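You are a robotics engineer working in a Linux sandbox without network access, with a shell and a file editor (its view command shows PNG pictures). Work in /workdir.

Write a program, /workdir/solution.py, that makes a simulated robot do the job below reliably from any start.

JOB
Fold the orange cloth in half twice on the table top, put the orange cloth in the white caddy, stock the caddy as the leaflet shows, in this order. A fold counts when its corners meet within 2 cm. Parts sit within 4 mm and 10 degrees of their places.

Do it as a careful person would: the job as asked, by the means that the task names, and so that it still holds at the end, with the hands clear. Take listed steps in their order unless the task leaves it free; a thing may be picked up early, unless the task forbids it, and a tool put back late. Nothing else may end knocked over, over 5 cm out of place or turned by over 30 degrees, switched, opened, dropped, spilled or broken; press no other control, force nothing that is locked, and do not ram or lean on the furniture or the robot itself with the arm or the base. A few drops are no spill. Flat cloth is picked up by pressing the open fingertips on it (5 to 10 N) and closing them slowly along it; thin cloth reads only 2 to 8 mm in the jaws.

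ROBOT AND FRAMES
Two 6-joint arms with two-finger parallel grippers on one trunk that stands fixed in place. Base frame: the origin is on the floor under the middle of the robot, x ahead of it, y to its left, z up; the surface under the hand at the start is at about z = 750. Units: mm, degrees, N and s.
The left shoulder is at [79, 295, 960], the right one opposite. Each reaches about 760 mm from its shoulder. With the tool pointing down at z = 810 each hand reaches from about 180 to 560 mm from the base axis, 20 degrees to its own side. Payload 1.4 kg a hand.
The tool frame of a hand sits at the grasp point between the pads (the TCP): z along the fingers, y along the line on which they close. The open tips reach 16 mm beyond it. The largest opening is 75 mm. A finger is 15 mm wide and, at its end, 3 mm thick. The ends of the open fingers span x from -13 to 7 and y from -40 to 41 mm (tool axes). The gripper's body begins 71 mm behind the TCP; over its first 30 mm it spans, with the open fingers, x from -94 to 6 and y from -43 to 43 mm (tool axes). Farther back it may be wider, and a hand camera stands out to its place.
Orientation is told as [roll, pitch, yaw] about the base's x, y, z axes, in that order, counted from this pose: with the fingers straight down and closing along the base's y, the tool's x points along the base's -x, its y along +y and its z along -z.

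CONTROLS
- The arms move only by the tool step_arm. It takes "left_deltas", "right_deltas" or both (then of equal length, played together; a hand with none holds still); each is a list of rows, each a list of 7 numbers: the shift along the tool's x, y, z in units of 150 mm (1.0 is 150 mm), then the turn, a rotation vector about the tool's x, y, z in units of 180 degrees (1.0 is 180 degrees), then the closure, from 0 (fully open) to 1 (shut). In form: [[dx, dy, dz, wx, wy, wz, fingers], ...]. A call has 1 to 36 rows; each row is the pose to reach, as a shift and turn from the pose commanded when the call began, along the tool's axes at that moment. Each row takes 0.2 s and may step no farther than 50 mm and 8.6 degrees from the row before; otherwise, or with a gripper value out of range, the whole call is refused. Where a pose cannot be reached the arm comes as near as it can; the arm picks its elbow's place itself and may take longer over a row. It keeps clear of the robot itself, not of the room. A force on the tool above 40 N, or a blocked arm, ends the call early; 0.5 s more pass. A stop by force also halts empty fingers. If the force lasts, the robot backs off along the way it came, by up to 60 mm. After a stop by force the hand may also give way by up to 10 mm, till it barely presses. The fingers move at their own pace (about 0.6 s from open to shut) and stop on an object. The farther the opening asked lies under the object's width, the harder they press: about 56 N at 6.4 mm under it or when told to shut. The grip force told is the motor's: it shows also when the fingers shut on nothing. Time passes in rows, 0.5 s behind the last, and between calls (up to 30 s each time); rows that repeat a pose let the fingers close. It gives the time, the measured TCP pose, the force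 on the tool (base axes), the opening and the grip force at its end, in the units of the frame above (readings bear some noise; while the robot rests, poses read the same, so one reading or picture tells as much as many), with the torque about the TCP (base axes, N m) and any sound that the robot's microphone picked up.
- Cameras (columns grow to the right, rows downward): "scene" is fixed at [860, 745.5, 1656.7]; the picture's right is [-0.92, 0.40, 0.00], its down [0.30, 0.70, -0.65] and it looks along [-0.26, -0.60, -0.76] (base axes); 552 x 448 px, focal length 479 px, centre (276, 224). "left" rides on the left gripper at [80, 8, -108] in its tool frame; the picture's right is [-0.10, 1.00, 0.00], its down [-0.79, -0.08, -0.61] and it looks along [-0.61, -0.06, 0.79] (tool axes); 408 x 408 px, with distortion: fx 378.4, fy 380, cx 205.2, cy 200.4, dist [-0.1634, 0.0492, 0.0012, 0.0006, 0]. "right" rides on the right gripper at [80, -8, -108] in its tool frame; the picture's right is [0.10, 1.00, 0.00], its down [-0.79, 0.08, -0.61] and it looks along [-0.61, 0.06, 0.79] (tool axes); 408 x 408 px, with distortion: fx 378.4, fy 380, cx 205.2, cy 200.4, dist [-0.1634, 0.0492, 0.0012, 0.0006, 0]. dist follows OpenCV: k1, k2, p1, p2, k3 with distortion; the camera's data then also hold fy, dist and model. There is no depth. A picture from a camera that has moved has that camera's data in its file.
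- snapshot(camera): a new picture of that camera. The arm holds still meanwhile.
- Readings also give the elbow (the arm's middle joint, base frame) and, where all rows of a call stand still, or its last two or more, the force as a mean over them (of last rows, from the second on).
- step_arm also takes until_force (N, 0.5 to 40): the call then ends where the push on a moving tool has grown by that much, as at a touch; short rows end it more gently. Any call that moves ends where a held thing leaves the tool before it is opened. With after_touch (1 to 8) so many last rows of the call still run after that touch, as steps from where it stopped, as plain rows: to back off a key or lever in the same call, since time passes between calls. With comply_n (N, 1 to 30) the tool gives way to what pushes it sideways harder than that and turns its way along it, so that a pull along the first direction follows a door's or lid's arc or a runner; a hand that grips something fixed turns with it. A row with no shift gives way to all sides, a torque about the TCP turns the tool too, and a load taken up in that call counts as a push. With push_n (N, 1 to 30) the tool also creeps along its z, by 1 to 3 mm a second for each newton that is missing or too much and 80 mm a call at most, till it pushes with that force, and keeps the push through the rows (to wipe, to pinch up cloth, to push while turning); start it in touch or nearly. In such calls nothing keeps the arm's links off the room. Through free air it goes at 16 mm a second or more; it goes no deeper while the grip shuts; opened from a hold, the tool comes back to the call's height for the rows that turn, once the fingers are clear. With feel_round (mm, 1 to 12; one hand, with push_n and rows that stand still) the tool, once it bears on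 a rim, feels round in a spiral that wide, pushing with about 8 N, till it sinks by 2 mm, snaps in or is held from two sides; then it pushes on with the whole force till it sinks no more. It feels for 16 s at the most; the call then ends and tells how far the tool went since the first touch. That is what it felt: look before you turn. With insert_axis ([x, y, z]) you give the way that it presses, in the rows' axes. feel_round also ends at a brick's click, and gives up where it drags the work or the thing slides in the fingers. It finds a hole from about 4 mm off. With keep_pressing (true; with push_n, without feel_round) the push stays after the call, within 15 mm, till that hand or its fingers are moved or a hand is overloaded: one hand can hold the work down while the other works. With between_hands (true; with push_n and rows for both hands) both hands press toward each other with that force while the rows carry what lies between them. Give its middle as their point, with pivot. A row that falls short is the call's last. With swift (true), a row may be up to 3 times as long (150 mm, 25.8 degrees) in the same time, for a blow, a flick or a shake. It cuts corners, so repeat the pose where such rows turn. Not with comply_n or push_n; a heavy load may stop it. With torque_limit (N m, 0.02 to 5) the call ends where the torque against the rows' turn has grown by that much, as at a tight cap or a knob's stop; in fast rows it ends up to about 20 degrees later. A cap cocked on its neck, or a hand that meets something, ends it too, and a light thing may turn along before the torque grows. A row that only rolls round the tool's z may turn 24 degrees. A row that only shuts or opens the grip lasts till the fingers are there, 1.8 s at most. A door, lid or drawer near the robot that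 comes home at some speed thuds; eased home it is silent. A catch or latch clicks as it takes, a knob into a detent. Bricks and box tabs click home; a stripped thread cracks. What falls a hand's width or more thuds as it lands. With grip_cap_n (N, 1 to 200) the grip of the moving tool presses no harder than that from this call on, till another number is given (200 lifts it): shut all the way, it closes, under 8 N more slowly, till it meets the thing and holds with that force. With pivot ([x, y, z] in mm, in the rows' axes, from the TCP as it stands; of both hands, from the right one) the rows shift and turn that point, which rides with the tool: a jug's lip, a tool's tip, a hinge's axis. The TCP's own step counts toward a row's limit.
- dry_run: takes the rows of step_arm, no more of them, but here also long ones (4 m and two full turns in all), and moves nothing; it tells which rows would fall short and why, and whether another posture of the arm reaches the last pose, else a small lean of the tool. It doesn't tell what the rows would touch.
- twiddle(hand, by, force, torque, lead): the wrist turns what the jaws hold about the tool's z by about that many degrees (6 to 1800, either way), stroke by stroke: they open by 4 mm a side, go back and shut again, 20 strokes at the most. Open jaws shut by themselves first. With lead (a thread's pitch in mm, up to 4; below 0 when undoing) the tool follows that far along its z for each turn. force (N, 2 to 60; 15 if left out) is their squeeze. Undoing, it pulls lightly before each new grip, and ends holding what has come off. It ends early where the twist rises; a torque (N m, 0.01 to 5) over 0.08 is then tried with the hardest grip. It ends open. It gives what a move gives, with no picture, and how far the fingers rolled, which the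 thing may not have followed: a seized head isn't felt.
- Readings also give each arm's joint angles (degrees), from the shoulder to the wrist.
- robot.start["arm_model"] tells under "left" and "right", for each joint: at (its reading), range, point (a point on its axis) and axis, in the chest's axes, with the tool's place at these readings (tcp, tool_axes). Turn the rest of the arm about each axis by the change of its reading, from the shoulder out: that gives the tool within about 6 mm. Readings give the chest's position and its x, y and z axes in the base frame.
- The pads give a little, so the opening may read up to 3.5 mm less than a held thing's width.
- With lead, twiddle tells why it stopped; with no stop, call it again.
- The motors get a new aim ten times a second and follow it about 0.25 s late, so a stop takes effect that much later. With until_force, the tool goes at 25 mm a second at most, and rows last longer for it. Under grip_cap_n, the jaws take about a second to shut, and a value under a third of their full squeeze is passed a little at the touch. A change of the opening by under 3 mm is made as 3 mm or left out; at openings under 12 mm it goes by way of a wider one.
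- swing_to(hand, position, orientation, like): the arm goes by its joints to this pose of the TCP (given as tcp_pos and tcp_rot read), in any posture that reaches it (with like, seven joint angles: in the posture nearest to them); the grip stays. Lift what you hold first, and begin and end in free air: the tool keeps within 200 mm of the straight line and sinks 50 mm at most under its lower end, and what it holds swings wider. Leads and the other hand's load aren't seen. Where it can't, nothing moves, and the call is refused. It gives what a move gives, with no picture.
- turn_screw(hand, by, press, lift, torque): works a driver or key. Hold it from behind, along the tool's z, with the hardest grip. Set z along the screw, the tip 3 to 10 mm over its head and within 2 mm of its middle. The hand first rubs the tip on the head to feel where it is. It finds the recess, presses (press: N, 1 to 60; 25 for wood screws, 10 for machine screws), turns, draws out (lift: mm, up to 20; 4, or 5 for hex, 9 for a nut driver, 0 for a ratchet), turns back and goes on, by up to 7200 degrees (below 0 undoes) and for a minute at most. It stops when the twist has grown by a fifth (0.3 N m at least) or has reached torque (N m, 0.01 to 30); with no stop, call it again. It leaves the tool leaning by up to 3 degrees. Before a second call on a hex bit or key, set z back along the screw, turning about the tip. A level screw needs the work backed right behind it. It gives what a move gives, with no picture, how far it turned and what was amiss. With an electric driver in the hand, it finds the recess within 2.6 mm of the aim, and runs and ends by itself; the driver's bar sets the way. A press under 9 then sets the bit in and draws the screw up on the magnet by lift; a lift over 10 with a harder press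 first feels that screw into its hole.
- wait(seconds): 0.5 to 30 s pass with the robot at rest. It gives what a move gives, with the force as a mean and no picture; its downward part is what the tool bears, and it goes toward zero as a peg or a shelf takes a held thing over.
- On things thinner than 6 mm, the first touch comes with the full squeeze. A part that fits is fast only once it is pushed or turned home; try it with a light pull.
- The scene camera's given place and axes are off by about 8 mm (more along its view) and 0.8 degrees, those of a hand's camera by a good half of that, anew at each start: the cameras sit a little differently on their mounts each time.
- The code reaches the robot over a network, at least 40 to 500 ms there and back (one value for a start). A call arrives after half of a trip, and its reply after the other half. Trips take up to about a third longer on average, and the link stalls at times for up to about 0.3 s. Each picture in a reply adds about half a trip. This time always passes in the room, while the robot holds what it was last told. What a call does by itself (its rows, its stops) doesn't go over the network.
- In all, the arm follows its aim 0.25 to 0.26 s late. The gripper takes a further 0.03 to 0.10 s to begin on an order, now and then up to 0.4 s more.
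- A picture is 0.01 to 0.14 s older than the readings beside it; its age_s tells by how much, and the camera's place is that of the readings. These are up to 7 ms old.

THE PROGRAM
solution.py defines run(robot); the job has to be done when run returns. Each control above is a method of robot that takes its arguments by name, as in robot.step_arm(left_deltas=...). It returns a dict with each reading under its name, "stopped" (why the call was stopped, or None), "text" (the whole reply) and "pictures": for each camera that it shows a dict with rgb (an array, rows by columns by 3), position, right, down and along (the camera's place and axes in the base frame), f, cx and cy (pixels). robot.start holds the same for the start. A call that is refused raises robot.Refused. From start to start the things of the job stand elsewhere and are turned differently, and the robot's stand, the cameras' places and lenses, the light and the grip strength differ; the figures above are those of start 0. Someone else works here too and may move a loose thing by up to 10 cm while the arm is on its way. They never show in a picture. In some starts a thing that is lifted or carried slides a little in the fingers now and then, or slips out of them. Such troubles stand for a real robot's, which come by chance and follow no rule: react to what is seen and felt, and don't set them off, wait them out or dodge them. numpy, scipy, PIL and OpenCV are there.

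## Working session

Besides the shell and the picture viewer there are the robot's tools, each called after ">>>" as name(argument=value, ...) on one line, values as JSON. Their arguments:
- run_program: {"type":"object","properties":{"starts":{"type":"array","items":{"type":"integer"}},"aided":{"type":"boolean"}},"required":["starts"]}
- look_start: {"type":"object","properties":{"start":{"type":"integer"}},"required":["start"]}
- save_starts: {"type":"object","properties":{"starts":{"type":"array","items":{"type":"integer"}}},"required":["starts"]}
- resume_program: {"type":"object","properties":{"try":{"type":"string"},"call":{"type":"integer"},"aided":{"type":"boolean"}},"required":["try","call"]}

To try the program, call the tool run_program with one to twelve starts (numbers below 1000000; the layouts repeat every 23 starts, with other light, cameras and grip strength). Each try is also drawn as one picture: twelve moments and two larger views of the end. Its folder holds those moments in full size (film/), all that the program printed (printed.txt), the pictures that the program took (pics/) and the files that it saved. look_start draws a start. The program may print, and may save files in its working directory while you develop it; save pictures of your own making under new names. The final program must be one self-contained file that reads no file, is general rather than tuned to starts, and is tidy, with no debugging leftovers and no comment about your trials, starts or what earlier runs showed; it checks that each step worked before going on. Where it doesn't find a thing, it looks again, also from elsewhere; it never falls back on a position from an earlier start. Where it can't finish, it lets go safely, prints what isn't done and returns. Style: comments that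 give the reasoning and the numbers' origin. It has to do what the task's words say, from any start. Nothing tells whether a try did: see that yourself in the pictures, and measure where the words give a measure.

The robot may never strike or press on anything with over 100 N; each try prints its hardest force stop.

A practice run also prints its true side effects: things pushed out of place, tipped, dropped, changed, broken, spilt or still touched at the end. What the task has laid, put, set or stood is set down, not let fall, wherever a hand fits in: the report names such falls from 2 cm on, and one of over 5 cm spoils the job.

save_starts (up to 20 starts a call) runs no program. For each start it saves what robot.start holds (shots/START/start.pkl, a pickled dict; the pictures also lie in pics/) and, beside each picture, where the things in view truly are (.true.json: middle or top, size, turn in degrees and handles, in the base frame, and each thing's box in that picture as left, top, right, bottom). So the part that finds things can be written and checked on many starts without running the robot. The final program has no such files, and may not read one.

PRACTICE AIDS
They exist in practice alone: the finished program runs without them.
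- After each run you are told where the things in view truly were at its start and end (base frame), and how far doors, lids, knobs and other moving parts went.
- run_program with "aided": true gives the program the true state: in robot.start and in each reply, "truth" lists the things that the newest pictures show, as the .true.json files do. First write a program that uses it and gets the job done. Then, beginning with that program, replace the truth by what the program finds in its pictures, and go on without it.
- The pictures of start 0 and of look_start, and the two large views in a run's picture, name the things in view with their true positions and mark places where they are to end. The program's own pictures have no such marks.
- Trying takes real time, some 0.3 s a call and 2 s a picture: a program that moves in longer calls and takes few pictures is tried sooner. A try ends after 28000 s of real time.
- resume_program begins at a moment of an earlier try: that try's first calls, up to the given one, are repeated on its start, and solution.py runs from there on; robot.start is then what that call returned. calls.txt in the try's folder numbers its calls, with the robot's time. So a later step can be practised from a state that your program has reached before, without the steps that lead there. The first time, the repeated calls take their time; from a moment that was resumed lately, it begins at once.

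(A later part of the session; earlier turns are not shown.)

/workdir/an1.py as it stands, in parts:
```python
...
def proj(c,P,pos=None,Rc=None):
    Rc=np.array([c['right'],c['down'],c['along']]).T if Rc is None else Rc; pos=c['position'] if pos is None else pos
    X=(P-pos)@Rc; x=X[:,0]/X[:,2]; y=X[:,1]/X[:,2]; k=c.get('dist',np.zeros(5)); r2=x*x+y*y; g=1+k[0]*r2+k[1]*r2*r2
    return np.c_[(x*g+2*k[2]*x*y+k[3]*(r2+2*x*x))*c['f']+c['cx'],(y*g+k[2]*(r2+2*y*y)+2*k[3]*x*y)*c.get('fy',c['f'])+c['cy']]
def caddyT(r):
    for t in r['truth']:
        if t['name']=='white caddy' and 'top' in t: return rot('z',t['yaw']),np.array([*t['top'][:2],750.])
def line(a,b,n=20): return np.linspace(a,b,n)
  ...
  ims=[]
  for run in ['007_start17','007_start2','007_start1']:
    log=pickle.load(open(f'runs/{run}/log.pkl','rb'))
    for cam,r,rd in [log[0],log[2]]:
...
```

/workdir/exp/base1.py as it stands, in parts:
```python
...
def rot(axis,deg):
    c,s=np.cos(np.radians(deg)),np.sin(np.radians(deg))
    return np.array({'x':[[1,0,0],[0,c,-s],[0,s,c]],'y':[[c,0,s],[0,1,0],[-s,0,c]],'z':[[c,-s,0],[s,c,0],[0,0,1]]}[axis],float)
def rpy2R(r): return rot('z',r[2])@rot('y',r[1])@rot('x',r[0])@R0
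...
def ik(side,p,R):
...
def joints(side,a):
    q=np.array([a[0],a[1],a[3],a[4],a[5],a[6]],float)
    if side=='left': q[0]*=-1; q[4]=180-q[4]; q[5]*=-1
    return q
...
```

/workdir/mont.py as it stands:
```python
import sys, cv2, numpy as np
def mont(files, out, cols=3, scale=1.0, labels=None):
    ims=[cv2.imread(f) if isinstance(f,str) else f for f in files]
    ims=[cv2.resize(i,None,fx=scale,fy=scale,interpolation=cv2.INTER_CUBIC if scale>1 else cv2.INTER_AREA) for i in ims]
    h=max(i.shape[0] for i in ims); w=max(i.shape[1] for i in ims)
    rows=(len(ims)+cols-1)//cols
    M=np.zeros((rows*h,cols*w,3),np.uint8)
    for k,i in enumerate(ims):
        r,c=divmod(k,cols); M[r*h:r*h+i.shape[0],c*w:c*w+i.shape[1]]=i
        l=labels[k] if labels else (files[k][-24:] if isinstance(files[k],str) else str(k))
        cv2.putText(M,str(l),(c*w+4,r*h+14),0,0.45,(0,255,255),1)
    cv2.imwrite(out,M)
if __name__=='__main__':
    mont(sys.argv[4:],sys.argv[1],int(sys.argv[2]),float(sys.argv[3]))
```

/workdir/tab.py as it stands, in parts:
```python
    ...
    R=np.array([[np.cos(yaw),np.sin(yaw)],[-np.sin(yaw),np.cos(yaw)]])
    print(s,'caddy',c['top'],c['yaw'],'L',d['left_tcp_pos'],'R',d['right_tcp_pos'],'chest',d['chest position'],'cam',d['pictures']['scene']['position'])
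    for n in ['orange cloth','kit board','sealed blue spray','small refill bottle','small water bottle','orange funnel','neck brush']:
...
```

View /workdir/tmp/a.png

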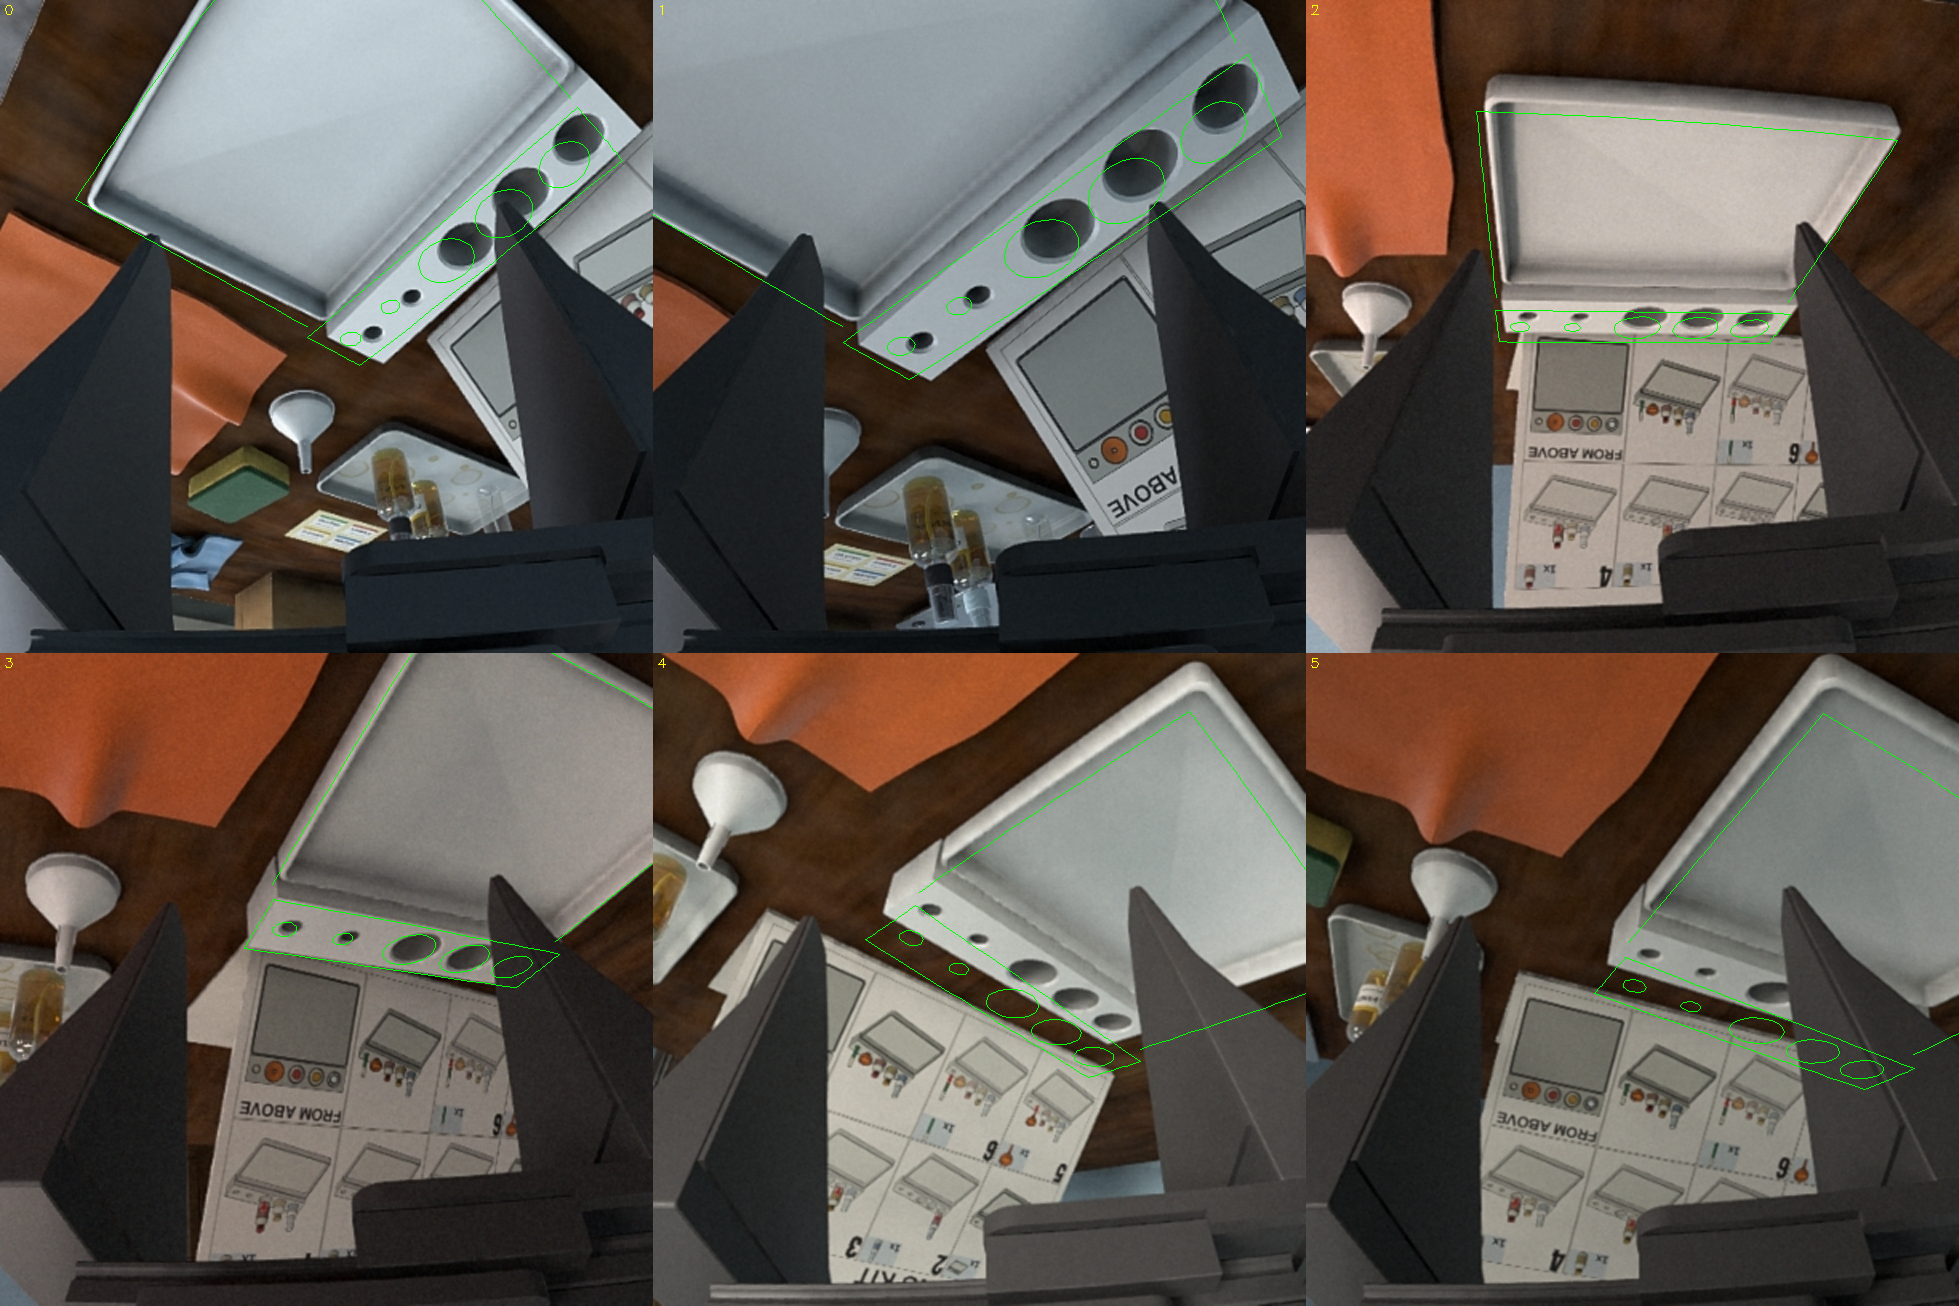

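```bash
cd /workdir; python3 - <<'E'
from mont import *
def grid(f,g=0.5):
    im=cv2.imread(f); im=(255*(im/255.)**g).astype(np.uint8); im=cv2.resize(im[100:],None,fx=2.4,fy=2.4,interpolation=cv2.INTER_CUBIC)
    for x in range(0,408,50): cv2.line(im,(int((x+.5)*2.4),0),(int((x+.5)*2.4),12),(0,255,0));cv2.putText(im,str(x),(int(x*2.4)+3,26),0,.45,(0,255,0))
    for y in range(100,408,50): cv2.line(im,(0,int((y-99.5)*2.4)),(12,int((y-99.5)*2.4)),(0,255,0));cv2.putText(im,str(y),(14,int((y-100)*2.4)+4),0,.45,(0,255,0))
    return im
mont([grid('runs/007_start2/pics/038_left.png'),grid('runs/007_start2/pics/049_left.png'),grid('runs/006_start0/pics/009_left.png'),grid('runs/006_start0/pics/026_left.png')],'tmp/a.png',2,1,['']*4)
E
```

```text
(no output)
```

View /workdir/tmp/a.png

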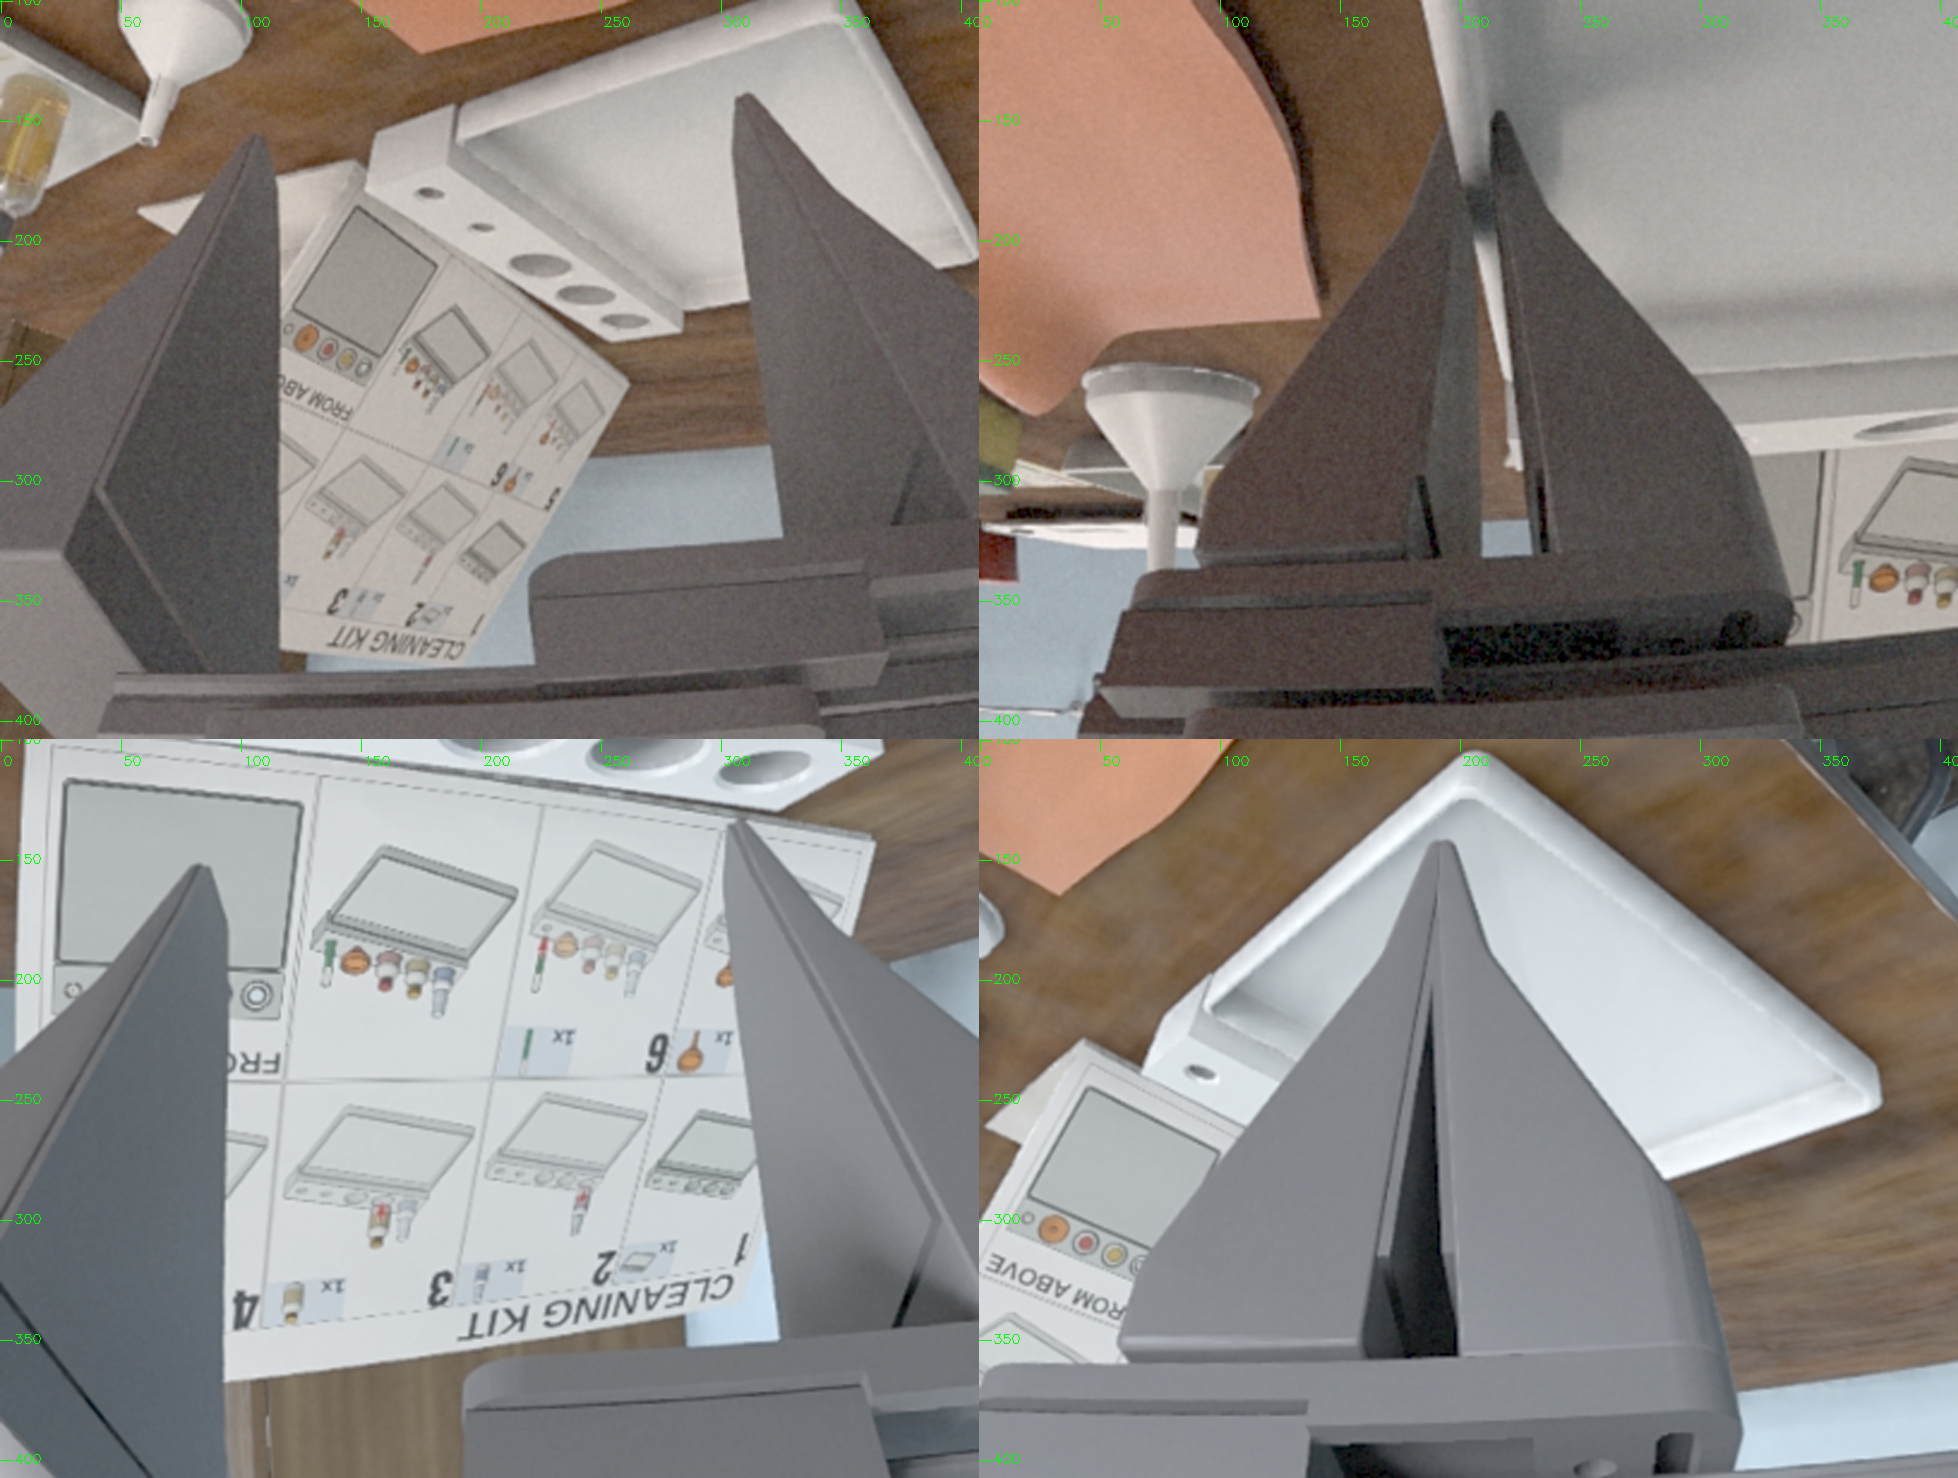

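```bash
cd /workdir; cat > an2.py <<'E'
from an1 import *
def nominal(side):
    s=1 if side=='left' else -1
    al=np.array([-80,-8*s,108-4.5]);return None
def load():
    D=[]
    for s in range(23):
        d=pickle.load(open(f'shots/{s}/start.pkl','rb'))
        for side in('left','right'):
            p=np.array(d[side+'_tcp_pos']);R=rpy2R(d[side+'_tcp_rot']);c=d['pictures'][side]
            D.append((s,side,c,R.T@(c['position']-p),R.T@np.array([c['right'],c['down'],c['along']]).T))
    return D
D=load()
for side in('left','right'):
    P=np.array([d[3] for d in D if d[1]==side]);Rs=Rot.from_matrix([d[4] for d in D if d[1]==side]);m=Rs.mean()
    with np.printoptions(precision=4): print(side,P.mean(0),P.std(0),m.as_matrix().T,np.degrees((Rs*m.inv()).as_rotvec()).std(0))
def ray(c,uv,Rc):
    n=cv2.undistortPoints(np.array(uv,float).reshape(-1,1,2),np.array([[c['f'],0,c['cx']],[0,c['fy'],c['cy']],[0,0,1]]),c['dist'])[:,0]
    return np.c_[n,np.ones(len(n))]@Rc.T
s,side,c,pos,Rc=D[4]
px=lambda X,Y:(X/2.4-.5,Y/2.4+99.5)
for nm,(Lt,Rt),pts in [('s2',((257,133),(746,93)),[('y',-1,274,180),('y',-1,279,270),('y',-1,279,670),('y',-1,97,492),('y',-1,212,670),('x',-1,178,237),('x',-1,0,425),('x',-1,62,553),('y',1,733,148),('y',1,783,537),('y',1,925,455),('x',1,836,190),('x',1,979,315),('x',1,530,580),('x',1,560,555),('x',1,979,513),('x',1,118,675),('x',1,535,668)]),
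   ('s0',((199,864-739),(739,819-739)),[('y',-1,227,925-739),('y',-1,224,1380-739),('x',-1,113,962-739),('x',-1,0,1066-739),('y',1,724,880-739),('y',1,779,1338-739),('y',1,938,1215-739),('x',1,840,930-739),('x',1,979,1035-739),('x',1,464,1385-739),('x',1,500,1360-739),('x',1,979,1312-739)])]:
    tips=np.array([[6,-38.7,16],[6,38.7,16]]);uv=np.array([px(*Lt),px(*Rt)])
    cp=least_squares(lambda x:(proj(c,tips,x,Rc)-uv).ravel(),pos); print(nm,cp.x,cp.fun); cp=cp.x
    for k,sg,X,Y in pts:
        r=ray(c,[px(X,Y)],Rc)[0]; t=(37.5*sg-cp[1])/r[1] if k=='y' else (6-cp[0])/r[0]; print('  ',k,cp+r*t)
    if nm=='s0':
        for X,Y in [(1442,841),(1387,965),(1492,952),(1122,1335),(1160,1240),(1690,1205),(1742,1420),(1362,1358),(1458,1355),(1432,1000)]:
            r=ray(c,[px(X-979,Y-739)],Rc)[0];print('  closed',cp+r*(6-cp[0])/r[0])
E
python3 an2.py
```

```text
left [  79.7892    7.7844 -107.4731] [0.705  0.3765 0.6499] [[-0.0975  0.9952 -0.0002]
 [-0.787  -0.0772 -0.6121]
 [-0.6092 -0.0595  0.7908]] [0.0468 0.0568 0.0492]
right [  79.7908   -7.9134 -107.0207] [0.7867 0.8201 0.2067] [[ 0.0979  0.9952 -0.    ]
 [-0.7873  0.0774 -0.6118]
 [-0.6088  0.0599  0.791 ]] [0.0377 0.0569 0.0443]
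s2 [  75.9    6.3 -107.9] [ 0.   0.3 -0.  -0.3]
   y [ -1.9 -37.5  14.4]
   y [-13.  -37.5   4.7]
   y [-47.7 -37.5 -45.4]
   y [ 11.5 -37.5 -57.7]
   y [-24.  -37.5 -57.3]
   x [  6.  -44.4 -10.4]
   x [  6.  -56.8 -43.6]
   x [  6.  -42.5 -60.6]
   y [-4.8 37.5 17.2]
   y [-40.7  37.5 -32.1]
   y [ 12.1  37.5 -59.6]
   x [  6.   44.5 -11.5]
   x [  6.   53.4 -36.9]
   x [  6.    2.6 -64.9]
   x [  6.    5.3 -62.6]
   x [  6.   43.1 -62. ]
   x [  6.  -32.8 -73. ]
   x [  6.    2.7 -73.1]
s0 [ 67.2  10.4 -96.5] [ 0.1  0.5 -0.  -0.5]
   y [ -4.8 -37.5  16.2]
   y [-43.8 -37.5 -36. ]
   x [  6.  -44.1  -6.8]
   x [  6.  -51.6 -25.4]
   y [-5.2 37.5 17.8]
   y [-44.   37.5 -33.7]
   y [ 12.5  37.5 -57. ]
   x [  6.   44.3 -12.3]
   x [  6.   52.8 -31.6]
   x [  6.    2.2 -64. ]
   x [  6.    4.8 -62.1]
   x [  6.   40.7 -61.4]
  closed [ 6.  -0.  15.7]
  closed [  6.   -5.6 -12.6]
  closed [  6.    6.6 -11.7]
  closed [  6.  -23.7 -59.2]
  closed [  6.  -22.9 -49.9]
  closed [  6.   22.5 -49.3]
  closed [  6.   22.9 -68. ]
  closed [  6.   -3.9 -61.6]
  closed [  6.    3.3 -61.7]
  closed [  6.   -0.1 -19.6]
```

```bash
cd /workdir; cat > an3.py <<'E'
from an1 import *
import glob
CAMR={s:Rot.from_matrix(np.array([[-.0977*k,.9952,0],[-.7872,-.0773*k,-.612],[-.609,-.0597*k,.7909]]).T).as_matrix() for s,k in(('left',1),('right',-1))}
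CAMP={'left':np.array([80,8,-107.5]),'right':np.array([80,-8,-107.5])}
def finger_outline(gap):
    out=[]
    for s in(-1,1):
        h=gap/2
        out.append(np.array([[6,h+23,-50],[6,h+6.3,-11],[6,h+2,16],[6,h,16],[-4.5,h,16],[-44,h,-35]])*[1,s,1])
    return out
def samples(gap):
    P=[];T=[]
    for o in finger_outline(gap):
        for (a,b),n,lo in zip(zip(o[:-1],o[1:]),(8,10,2,4,14),(.4,0,0,0,0)):
            t=lo+(1-lo)*(np.arange(n)+.5)/n; P.append(a+t[:,None]*(b-a)); T.append(np.tile((b-a)/np.linalg.norm(b-a),(n,1)))
    return np.vstack(P),np.vstack(T)
def grads(rgb,s=1.0):
    g=cv2.GaussianBlur(np.sqrt(rgb.astype(np.float32)+4),(0,0),s)
    return cv2.Sobel(g,-1,1,0,ksize=3)/8,cv2.Sobel(g,-1,0,1,ksize=3)/8
def samp(im,uv):
    u=uv.reshape(-1,2).astype(np.float32); n=len(u); pad=(-n)%1000; u=np.vstack([u,np.zeros((pad,2),np.float32)]).reshape(-1,1000,2)
    r=cv2.remap(im,u,None,cv2.INTER_LINEAR,borderMode=cv2.BORDER_CONSTANT); return r.reshape(-1,*im.shape[2:])[:n].reshape(*uv.shape[:-1],*im.shape[2:])
def normals(c,P,T,pos,Rc):
    uv=proj(c,P,pos,Rc); d=proj(c,P+T*.1,pos,Rc)-uv; d/=np.linalg.norm(d,axis=1)[:,None]+1e-12; return uv,np.c_[-d[:,1],d[:,0]]
def handeye(side,pics,gap=75):
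    c=pics[0];P,T=samples(gap);Rc=CAMR[side];best=None
    G=[grads(p['rgb'],2.) for p in pics]
    uv0,n=normals(c,P,T,CAMP[side],Rc)
    for dz in np.arange(-24,25,2.):
        pos=CAMP[side]+Rc[:,2]*dz; X=(P-pos)@Rc; uv=proj(c,P,pos,Rc)
        sh=np.stack(np.meshgrid(np.arange(-12,12.1,.75),np.arange(-12,12.1,.75)),-1).reshape(-1,2)
        J=np.stack([proj(c,P,pos+Rc[:,k],Rc)-uv for k in(0,1)],-1)
        U=uv[None]+np.einsum('nij,mj->mni',J,sh)
        sc=sum(np.minimum(np.linalg.norm(samp(gx,U)*n[:,:1]+samp(gy,U)*n[:,1:],axis=-1),.5).mean(1) for gx,gy in G)
        k=sc.argmax()
        if best is None or sc[k]>best[0]: best=(sc[k],pos+Rc[:,:2]@sh[k])
    pos=best[1]; G=[grads(p['rgb'],.8) for p in pics]; w=np.zeros(3)
    for rad in(4,2.5,2):
        R1=Rc@Rot.from_rotvec(np.radians(w)).as_matrix()
        uv,n=normals(c,P,T,pos,R1); o=np.arange(-rad,rad+.01,.25); U=uv[:,None]+n[:,None]*o[None,:,None]
        S=sum(np.linalg.norm(samp(gx,U)*n[:,None,:1]+samp(gy,U)*n[:,None,1:],axis=-1) for gx,gy in G)/len(G)
        k=S.argmax(1); tg=uv+n*o[k][:,None]; wt=np.minimum(S.max(1)/.5,1)*(k>0)*(k<len(o)-1)
        f=lambda x:np.r_[((proj(c,P,x[:3],Rc@Rot.from_rotvec(np.radians(x[3:])).as_matrix())-tg)*n).sum(1)*wt,x[3:]*3]
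        r=least_squares(f,np.r_[pos,w],loss='soft_l1',f_scale=.7); pos,w=r.x[:3],r.x[3:]
    return pos,w,r.fun[:-3],best[0]/len(pics)
if __name__=='__main__':
  res=[];ims=[]
  for s in range(23):
    d=pickle.load(open(f'shots/{s}/start.pkl','rb'))
    for side in('left','right'):
        c=d['pictures'][side]; pos,w,e,sc=handeye(side,[c]); res.append(e)
        print(s,side[0],CAMR[side].T@(pos-CAMP[side]),w,round(np.median(abs(e)),2),round(sc,2),end=' | ' if side=='left' else '\n')
  print(np.median(res[0::2],0));print(np.median(res[1::2],0))
E
time python3 an3.py
```

```text
0 l [ 4.5  4.2 14.3] [-0.1 -0.2 -0.2] 0.47 0.46 | 0 r [-2.7  4.5 -0.5] [-0.3  0.1 -0. ] 0.48 0.47
1 l [2.5 0.6 1.3] [-0.6 -0.1  0.5] 0.47 0.44 | 1 r [ 2.2  1.7 -1.3] [-0.   0.1  0.2] 0.4 0.45
2 l [-0.9  4.3  1.7] [-0.2 -0.   0.1] 0.49 0.48 | 2 r [ 1.7 -0.3  4. ] [ 0.   0.  -0.2] 0.48 0.45
3 l [2.  2.7 1.7] [-0.1  0.   0.6] 0.46 0.47 | 3 r [ 4.2 -4.5  3.3] [-0.2  0.1  0. ] 0.48 0.45
4 l [1.9 4.2 6.9] [ 0.  -0.1  0.6] 0.39 0.48 | 4 r [ 0.4  0.7 -6.5] [-0.  -0.  -0.1] 0.41 0.46
5 l [1.7 0.  2. ] [ 0.2 -0.1  0.4] 0.39 0.48 | 5 r [ 1.4 -2.4  3.7] [-0.   0.   0.1] 0.32 0.41
6 l [-0.5  3.  -2.1] [-0.  -0.1  0.1] 0.43 0.47 | 6 r [-3.3 -1.5 -4.1] [ 0.4  0.  -0.3] 0.46 0.38
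7 l [ -1.    0.2 -10.8] [0.1 0.4 0.5] 0.52 0.44 | 7 r [ 2.2  2.  -2.5] [-0.1 -0.   0. ] 0.39 0.36
8 l [-5.8 -0.2  8. ] [0.  0.1 0.3] 0.46 0.45 | 8 r [0.8 2.4 3.3] [-0.   0.   0.1] 0.45 0.47
9 l [  4.3   4.4 -10.4] [-0.1 -0.1  0. ] 0.46 0.48 | 9 r [ 3.1 -1.3 -5.8] [-0.   0.1 -0.6] 0.43 0.46
10 l [ 1.6 -0.3 -8.3] [ 0.  -0.1  0.1] 0.31 0.49 | 10 r [ 0.  -0.3  2.7] [-0.2 -0.  -0. ] 0.44 0.44
11 l [-0.1  1.1  0.6] [-0.  -0.1 -0. ] 0.36 0.48 | 11 r [-4.   4.5  5. ] [-0.5  0.  -0.5] 0.44 0.41
12 l [ 0.4 -0.8  6.1] [-0.  -0.3 -0. ] 0.49 0.49 | 12 r [ 3.2 -6.1 -5.1] [-0.1  0.1 -0.2] 0.41 0.44
13 l [-3.4 -1.  -0.5] [-0.1 -0.  -0.2] 0.54 0.43 | 13 r [-2.  -2.3  1. ] [0.2 0.1 0. ] 0.43 0.32
14 l [-7.5  0.5 -0.9] [0.1 0.1 0.5] 0.39 0.48 | 14 r [0.3 5.  7.3] [-0.1  0.2  0.4] 0.36 0.39
15 l [0.9 5.8 0.8] [ 0.  -0.1 -0.1] 0.3 0.48 | 15 r [-0.4  2.8 -1. ] [-0.1  0.1 -0. ] 0.59 0.44
16 l [ 5.7 -0.1  9. ] [-0.2 -0.1  0.5] 0.5 0.47 | 16 r [-4.2  1.8  0.1] [-0.2  0.2  0.1] 0.4 0.43
17 l [ 0.2  6.3 12.1] [-0.3 -0.   0.2] 0.56 0.46 | 17 r [ 0.1  2.6 10.8] [ 0.1  0.  -0.3] 0.41 0.45
18 l [-2.  -0.   0.4] [-0.3 -0.2 -0.2] 0.45 0.48 | 18 r [-4.  -3.8  2.6] [-0.5  0.7  0. ] 0.42 0.41
19 l [-2.2  6.7  4.5] [-0.2  0.   0.2] 0.49 0.47 | 19 r [ 1.6  4.1 -7.2] [-0.6  0.2  0.3] 0.49 0.43
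20 l [-1.7  6.2 -0.5] [-0.1  0.   0.2] 0.48 0.42 | 20 r [-2.2 -0.5 -2.6] [ 0.4  0.1 -0.1] 0.51 0.4
21 l [-2.6  2.2  3.9] [-0.  -0.1 -0.3] 0.46 0.43 | 21 r [1.4 5.7 0.6] [-0.3 -0.1 -0.1] 0.46 0.36
22 l [-0.2  0.4 -2.4] [-0.5  0.   0.2] 0.53 0.45 | 22 r [-3.6 -0.6  0.6] [-0.   0.  -0.1] 0.32 0.46
[ 0.  -0.1  0.  -0.1 -0.1 -0.1 -0.1  0.3  0.6  0.6  0.4  0.4  0.3  0.2  0.1 -0.1 -0.1 -1.1  0.   0.  -0.9 -0.4 -0.7 -0.6  0.3  0.7  0.8  1.3  1.3  1.1  0.9  0.6  0.5  0.  -0.2 -0.4 -0.7 -0.7  0.5
  0.4  0.4  0.3  0.3  0.2  0.2 -0.4 -0.9 -0.8 -0.7 -0.6 -0.5 -0.4 -0.1 -0.1  0.1  1.5  0.   0.   0.   0.1  0.2  0.2 -0.7 -0.8 -1.  -1.  -1.2 -0.9 -0.7 -0.5 -0.1  0.3  0.6  1.1  1.3  1.1]
[-0.3 -0.4 -0.4 -0.4 -0.4 -0.3 -0.3  0.1  0.8  0.8  0.5  0.5  0.2  0.2  0.2  0.1 -0.1 -0.8  0.   0.   0.  -0.3 -0.2  0.   0.6  0.8  1.   0.9  1.3  1.1  0.7  0.3  0.1 -0.1 -0.6 -0.9 -1.1 -1.1  0.3
  0.1  0.2  0.1  0.   0.  -0.  -0.4 -0.9 -0.7 -0.5 -0.4 -0.2 -0.2 -0.1  0.   0.   1.   0.   0.   0.4  0.6  0.5  0.6 -0.4 -0.6 -0.9 -1.2 -1.2 -1.1 -0.5 -0.6 -0.5 -0.2  0.1  0.3  0.6  0.6]
real	0m9.963s
user	0m9.025s
sys	0m0.903s
```

```bash
cd /workdir; cat > an4.py <<'E'
import an3
from an3 import *
sh0=np.array([23,6.3,2,-11,16.3,-4.5,-17,-31,-44.,7,7,12.])
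def outline(sh,gap):
    h=gap/2
    return [np.array([[sh[10],h+sh[0],-50],[sh[9],h+sh[1],sh[3]],[7,h+sh[2],sh[4]],[7,h,sh[4]],[sh[5],h,sh[4]],[sh[6],h,0],[sh[7],h,-18],[sh[8],h,-35]])*[1,s,1] for s in(-1,1)]
def samples2(sh,gap=75):
    P=[];T=[]
    for o in outline(sh,gap):
        for (a,b),n,lo in zip(zip(o[:-1],o[1:]),(8,10,1,4,5,5,5),(.4,0,0,0,0,0,0)):
            t=lo+(1-lo)*(np.arange(n)+.5)/n; P.append(a+t[:,None]*(b-a)); T.append(np.tile((b-a)/np.linalg.norm(b-a),(n,1)))
    return np.vstack(P),np.vstack(T)
sh=sh0.copy()
for it in range(2):
  an3.samples=lambda gap:samples2(sh,gap)
  D=[]
  for s in range(23):
    d=pickle.load(open(f'shots/{s}/start.pkl','rb'))
    for side in('left','right'):
        c=d['pictures'][side]; pos,w,e,sc=handeye(side,[c]); P,T=samples2(sh); R1=CAMR[side]@Rot.from_rotvec(np.radians(w)).as_matrix()
        uv,n=normals(c,P,T,pos,R1); o=np.arange(-2.5,2.51,.125); U=uv[:,None]+n[:,None]*o[None,:,None]; gx,gy=grads(c['rgb'],.8)
        S=np.linalg.norm(samp(gx,U)*n[:,None,:1]+samp(gy,U)*n[:,None,1:],axis=-1);k=S.argmax(1)
        D.append((c,side,pos,w,uv+n*o[k][:,None],n,np.minimum(S.max(1)/.5,1)*(k>0)*(k<len(o)-1)))
  def f(x):
    P,_=samples2(x[:12]);r=[(x[:12]-sh0)*np.array([.1,.1,.1,.1,2,.1,.1,.1,.1,2,.3,1])]
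    for i,(c,side,pos,w,tg,n,wt) in enumerate(D):
        y=x[12+6*i:18+6*i]; r+=[((proj(c,P,y[:3],CAMR[side]@Rot.from_rotvec(np.radians(y[3:])).as_matrix())-tg)*n).sum(1)*wt,y[3:]*2,CAMR[side].T@(y[:3]-CAMP[side])/[3,3,6]]
    return np.concatenate(r)
  r=least_squares(f,np.r_[sh,np.concatenate([np.r_[d[2],d[3]] for d in D])],loss='soft_l1',f_scale=.5,max_nfev=12); sh=r.x[:12]
  Y=r.x[12:].reshape(-1,6);print(sh,np.median(abs(r.fun)).round(2),Y[0::2].mean(0),Y[1::2].mean(0),Y[0::2].std(0))
E
time python3 an4.py
```

```text
[ 16.7   6.1   2.4 -13.7  16.3  -4.2 -18.4 -29.6 -40.6   9.1  12.9  12. ] 0.24 [  78.8    6.9 -107.     0.     0.2    0.3] [  80.8   -7.4 -107.1    0.    -0.2   -0.2] [4.3 2.7 4.9 0.3 0.4 0.2]
[ 16.6   5.9   2.8 -14.6  16.   -4.1 -17.8 -29.2 -40.1   9.8  13.3  12. ] 0.23 [  79.2    6.5 -107.3    0.     0.4    0.3] [  81.1   -7.  -107.5    0.1   -0.3   -0.2] [4.2 2.6 5.  0.3 0.4 0.3]
real	0m31.490s
user	0m34.472s
sys	0m0.554s
```

```bash
cd /workdir; cat > an5.py <<'E'
import an3
from an3 import *
def outline(gap):
    h=gap/2
    return [np.array([[13,h+17,-50],[9.5,h+6,-14],[7,h+2.7,16],[7,h,16],[-4,h,16],[-18,h,0],[-29.5,h,-18],[-40.3,h,-35]])*[1,s,1] for s in(-1,1)]
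def samples2(gap=75):
    P=[];T=[]
    for o in outline(gap):
        for (a,b),n,lo in zip(zip(o[:-1],o[1:]),(8,10,1,4,5,5,5),(.4,0,0,0,0,0,0)):
            t=lo+(1-lo)*(np.arange(n)+.5)/n; P.append(a+t[:,None]*(b-a)); T.append(np.tile((b-a)/np.linalg.norm(b-a),(n,1)))
    return np.vstack(P),np.vstack(T)
an3.samples=samples2
def fmask(c,pos,Rc,gap):
    m=np.zeros((408,408),np.uint8)
    for o,s in zip(outline(gap),(-1,1)):
        P=np.vstack([[[13,s*(gap/2+24),-66]],o,[[-58,s*gap/2,-62],[13,s*gap/2,-66]]]); P=np.vstack([np.linspace(a,b,5) for a,b in zip(P[:-1],P[1:])])
        cv2.fillPoly(m,[proj(c,P,pos,Rc).round().astype(np.int32)],1)
    v=proj(c,np.array([[8,0,-60.]]),pos,Rc)[0,1]; m[int(v)-10:]=1
    return cv2.dilate(m,np.ones((9,9)))
NAMES='x1 x2 x3 x4 x5 r1 r2 r3 r4 r5 c yh H rim rb rt tw ty bw by0 by1'.split()
SH0=np.array([-96,-46,6,62,106,17.5,20,20,6,8,2,126,36,22,3,2,124,-97,125,98,154.])
def caddy_edges(sh,eye):
    xs,rs=sh[:5],sh[5:10];c,yh,H,rim,rb,rt,tw,ty,bw,by0,by1=sh[10:]
    P=[];N=[];OK=[]
    def edge(a,b,n1,n2,r,n):
        a,b,n1,n2=[np.array(v,float) for v in(a,b,n1,n2)]; p=np.linspace(a,b,n)-r*(n1+n2); v=eye-p
        d1,d2=v@n1,v@n2; nn=abs(d2)[:,None]*n1+abs(d1)[:,None]*n2; nn/=np.linalg.norm(nn,axis=1)[:,None]
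        P.append(p+r*nn);N.append(nn);OK.append((d1*d2<0)&(np.minimum(abs(d1),abs(d2))>6))
    X,Y,Z=np.eye(3)
    for s in(-1,1):
        edge([s*tw,ty+14,0],[s*tw,by0-30,0],s*X,-Z,rb,14); edge([s*tw,ty+14,rim],[s*tw,by0-30,rim],s*X,Z,rt,14)
        edge([s*bw,by0+6,0],[s*bw,by1-4,0],s*X,-Z,0,5); edge([s*bw,by0+6,H],[s*bw,by1-4,H],s*X,Z,0,5)
        edge([s*bw,by1,4],[s*bw,by1,H-4],s*X,Y,0,3)
    edge([-tw+14,ty,0],[tw-14,ty,0],-Y,-Z,rb,20);edge([-tw+14,ty,rim],[tw-14,ty,rim],-Y,Z,rt,20)
    edge([-bw+4,by1,0],[bw-4,by1,0],Y,-Z,0,20);edge([-bw+4,by1,H],[bw-4,by1,H],Y,Z,0,20)
    for x,r in zip(xs,rs):
        n=20 if r>12 else 10; t=np.arange(n)*2*np.pi/n; u=np.c_[np.cos(t),np.sin(t),0*t]; o=np.array([x,yh,H])
        for rad,z,rad2,z2 in((r,-c,r+c,0),(r+c,0,r,-c)):
            p=o+rad*u+z*Z; v=eye-p; q=p+v*((z2-z)/v[:,2])[:,None]
            tn=np.cross(Z,u); nn=np.cross(tn,v); nn*=-np.sign((nn*u).sum(1))[:,None]/np.linalg.norm(nn,axis=1)[:,None]
            P.append(p);N.append(nn);OK.append(np.linalg.norm((q-o)[:,:2],axis=1)<rad2)
    return np.vstack(P),np.vstack(N),np.concatenate(OK)
def img_normals(c,P,N,pos,Rc):
    v=P-pos; T=np.cross(N,v); T/=np.linalg.norm(T,axis=1)[:,None]
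    uv,n=normals(c,P,T,pos,Rc); return uv,n*np.sign(((proj(c,P+N*.1,pos,Rc)-uv)*n).sum(1))[:,None]
def fit_caddy(c,mask,pos,Rc,sh,coarse=True):
    g=c['rgb'].min(2)[:,:,None]
    def vis(uv): return (uv>3).all(1)&(uv<404).all(1)&(samp(mask.astype(np.float32),uv)==0)
    if coarse:
        gx,gy=grads(g,2.5);gx[mask>0]=0;gy[mask>0]=0;best=(-1,)
        for roll in(-4,-2,0,2,4):
          for dz in(-12,0,12):
            R1=Rc@rot('z',roll); p1=pos+Rc[:,2]*dz;P,N,ok=caddy_edges(sh,pos);uv,n=img_normals(c,P[ok],N[ok],p1,R1)
            k=(abs(uv-204)<240).all(1)&((P[ok]-p1)@R1[:,2]>50); uv,n=uv[k],n[k]
            S=np.stack(np.meshgrid(np.arange(-48,49,3.),np.arange(-48,49,3.)),-1).reshape(-1,2);U=uv[None]+S[:,None]
            sc=np.clip(-(samp(gx,U)*n[:,0]+samp(gy,U)*n[:,1]),-.1,.5).sum(1);k=sc.argmax()
            if sc[k]>best[0]:best=(sc[k],p1,R1@rot('y',-np.degrees(S[k,0]/378))@rot('x',np.degrees(S[k,1]/378)))
        _,pos,Rc=best
    gx,gy=grads(g,.8)
    for rad in(8,5,3,2):
        P,N,ok=caddy_edges(sh,pos);uv,n=img_normals(c,P,N,pos,Rc);ok&=vis(uv)
        o=np.arange(-rad,rad+.01,.125);U=uv[:,None]+n[:,None]*o[None,:,None]
        S=-(samp(gx,U)*n[:,:1]+samp(gy,U)*n[:,1:]);k=S.argmax(1);tg=uv+n*o[k][:,None];wt=np.clip(S.max(1)/.6,0,1)*(k>0)*(k<len(o)-1)*ok
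        r=least_squares(lambda x:((proj(c,P,pos+x[:3],Rc@Rot.from_rotvec(np.radians(x[3:])).as_matrix())-tg)*n).sum(1)*wt,np.zeros(6),loss='cauchy',f_scale=rad/5)
        pos=pos+r.x[:3];Rc=Rc@Rot.from_rotvec(np.radians(r.x[3:])).as_matrix()
    cov=np.sqrt(np.diag(np.linalg.pinv(r.jac.T@r.jac)))*.3
    return pos,Rc,tg,n,wt,r.fun,cov
if __name__=='__main__':
  D=[]
  for run,idx in [('007_start17',range(8)),('007_start2',range(8)),('007_start1',range(8)),('006_start0',[0,1,2,3,4,6])]:
    log=pickle.load(open(f'runs/{run}/log.pkl','rb'))
    hp,w,e,sc=handeye('left',[log[i][1]['pictures']['left'] for i in idx][:4]);hR=CAMR['left']@Rot.from_rotvec(np.radians(w)).as_matrix()
    for i in idx:
        cam,r,rd=log[i];c=r['pictures'][cam];A,o=caddyT(r)
        Rg=np.array([c['right'],c['down'],c['along']]).T;Rt=rpy2R(rd['left_tcp_rot']);pt=np.array(rd['left_tcp_pos'])
        D.append(dict(run=run,c=c,A=A,o=o,hp=hp,hR=hR,rd=rd,Rt=Rt,pt=pt,mask=fmask(c,hp,hR,75),pos=A.T@(pt+Rt@hp-o),R=A.T@Rt@hR))
  sh=SH0.copy()
  for it in range(3):
    for d in D: d['pos'],d['R'],d['tg'],d['n'],d['wt'],d['e'],d['cov']=fit_caddy(d['c'],d['mask'],d['pos'],d['R'],sh,it==0)
    def res(d,sh,x): return ((proj(d['c'],caddy_edges(sh,d['pos'])[0],d['pos']+x[:3],d['R']@Rot.from_rotvec(np.radians(x[3:])).as_matrix())-d['tg'])*d['n']).sum(1)*d['wt']
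    pr=np.full(21,.3);pr[[12,18,20]]=30;pr[17]=3
    from scipy.sparse import lil_matrix
    m=len(D[0]['wt']);S=lil_matrix((21+m*len(D),21+6*len(D)));S[:,:21]=1
    for i in range(len(D)):S[21+m*i:21+m*i+m,21+6*i:27+6*i]=1
    r=least_squares(lambda x:np.concatenate([(x[:21]-SH0)*pr]+[res(d,x[:21],x[21+6*i:27+6*i]) for i,d in enumerate(D)]),np.r_[sh,np.zeros(6*len(D))],loss='soft_l1',f_scale=.3,jac_sparsity=S,max_nfev=15,x_scale='jac')
    sh=r.x[:21];print(dict(zip(NAMES,sh.round(1).tolist())))
  ims=[]
  for d in D:
    d['pos'],d['R'],d['tg'],d['n'],d['wt'],d['e'],d['cov']=fit_caddy(d['c'],d['mask'],d['pos'],d['R'],sh,False)
    Rt=d['A']@d['R']@d['hR'].T;pt=d['A']@d['pos']+d['o']-Rt@d['hp'];d['true']=(pt,Rt)
    q=joints('left',d['rd']['left_joint angles'])
    print(d['run'],'dp',pt-d['pt'],'dr(tool)',np.degrees(Rot.from_matrix(d['Rt'].T@Rt).as_rotvec()),'dq',ik('left',pt,Rt)-q,'q',q.round(),'e',np.median(abs(d['e'][d['wt']>.3])).round(2),(d['wt']>.3).sum(),d['cov'][:3].max().round(1))
    im=cv2.resize(d['c']['rgb'][:,:,::-1],None,fx=1.5,fy=1.5);P,_,ok=caddy_edges(sh,d['pos'])
    for u,w in zip(proj(d['c'],P,d['pos'],d['R'])[ok],d['wt'][ok]):
        if abs(u).max()<1000: cv2.circle(im,tuple(((u+.5)*1.5).astype(int)),1,(0,255,0) if w>.3 else(0,0,255),-1)
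    ims.append(im[:420])
  mont(ims[::5],'tmp/a.png',3,1); pickle.dump(D,open('tmp/D.pkl','wb'))
E
time python3 an5.py
```

```text
Traceback (most recent call last):
  File "/workdir/an5.py", line 85, in <module>
    r=least_squares(lambda x:np.concatenate([(x[:21]-SH0)*pr]+[res(d,x[:21],x[21+6*i:27+6*i]) for i,d in enumerate(D)]),np.r_[sh,np.zeros(6*len(D))],loss='soft_l1',f_scale=.3,jac_sparsity=S,max_nfev=15,x_scale='jac')
  File "/workdir/an5.py", line 85, in <lambda>
    r=least_squares(lambda x:np.concatenate([(x[:21]-SH0)*pr]+[res(d,x[:21],x[21+6*i:27+6*i]) for i,d in enumerate(D)]),np.r_[sh,np.zeros(6*len(D))],loss='soft_l1',f_scale=.3,jac_sparsity=S,max_nfev=15,x_scale='jac')
                                                               ~~~^^^^^^^^^^^^^^^^^^^^^^^^^^^
  File "/workdir/an5.py", line 80, in res
    def res(d,sh,x): return ((proj(d['c'],caddy_edges(sh,d['pos'])[0],d['pos']+x[:3],d['R']@Rot.from_rotvec(np.radians(x[3:])).as_matrix())-d['tg'])*d['n']).sum(1)*d['wt']
                              ~~~~~~~~~~~~~~~~~~~~~~~~~~~~~~~~~~~~~~~~~~~~~~~~~~~~~~~~~~~~~~~~~~~~~~~~~~~~~~~~~~~~~~~~~~~~~~~~~~~~~~~~~~~~~^~~~~~~~
ValueError: operands could not be broadcast together with shapes (302,2) (322,2) 

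real	0m7.771s
user	0m7.550s
sys	0m0.719s
```

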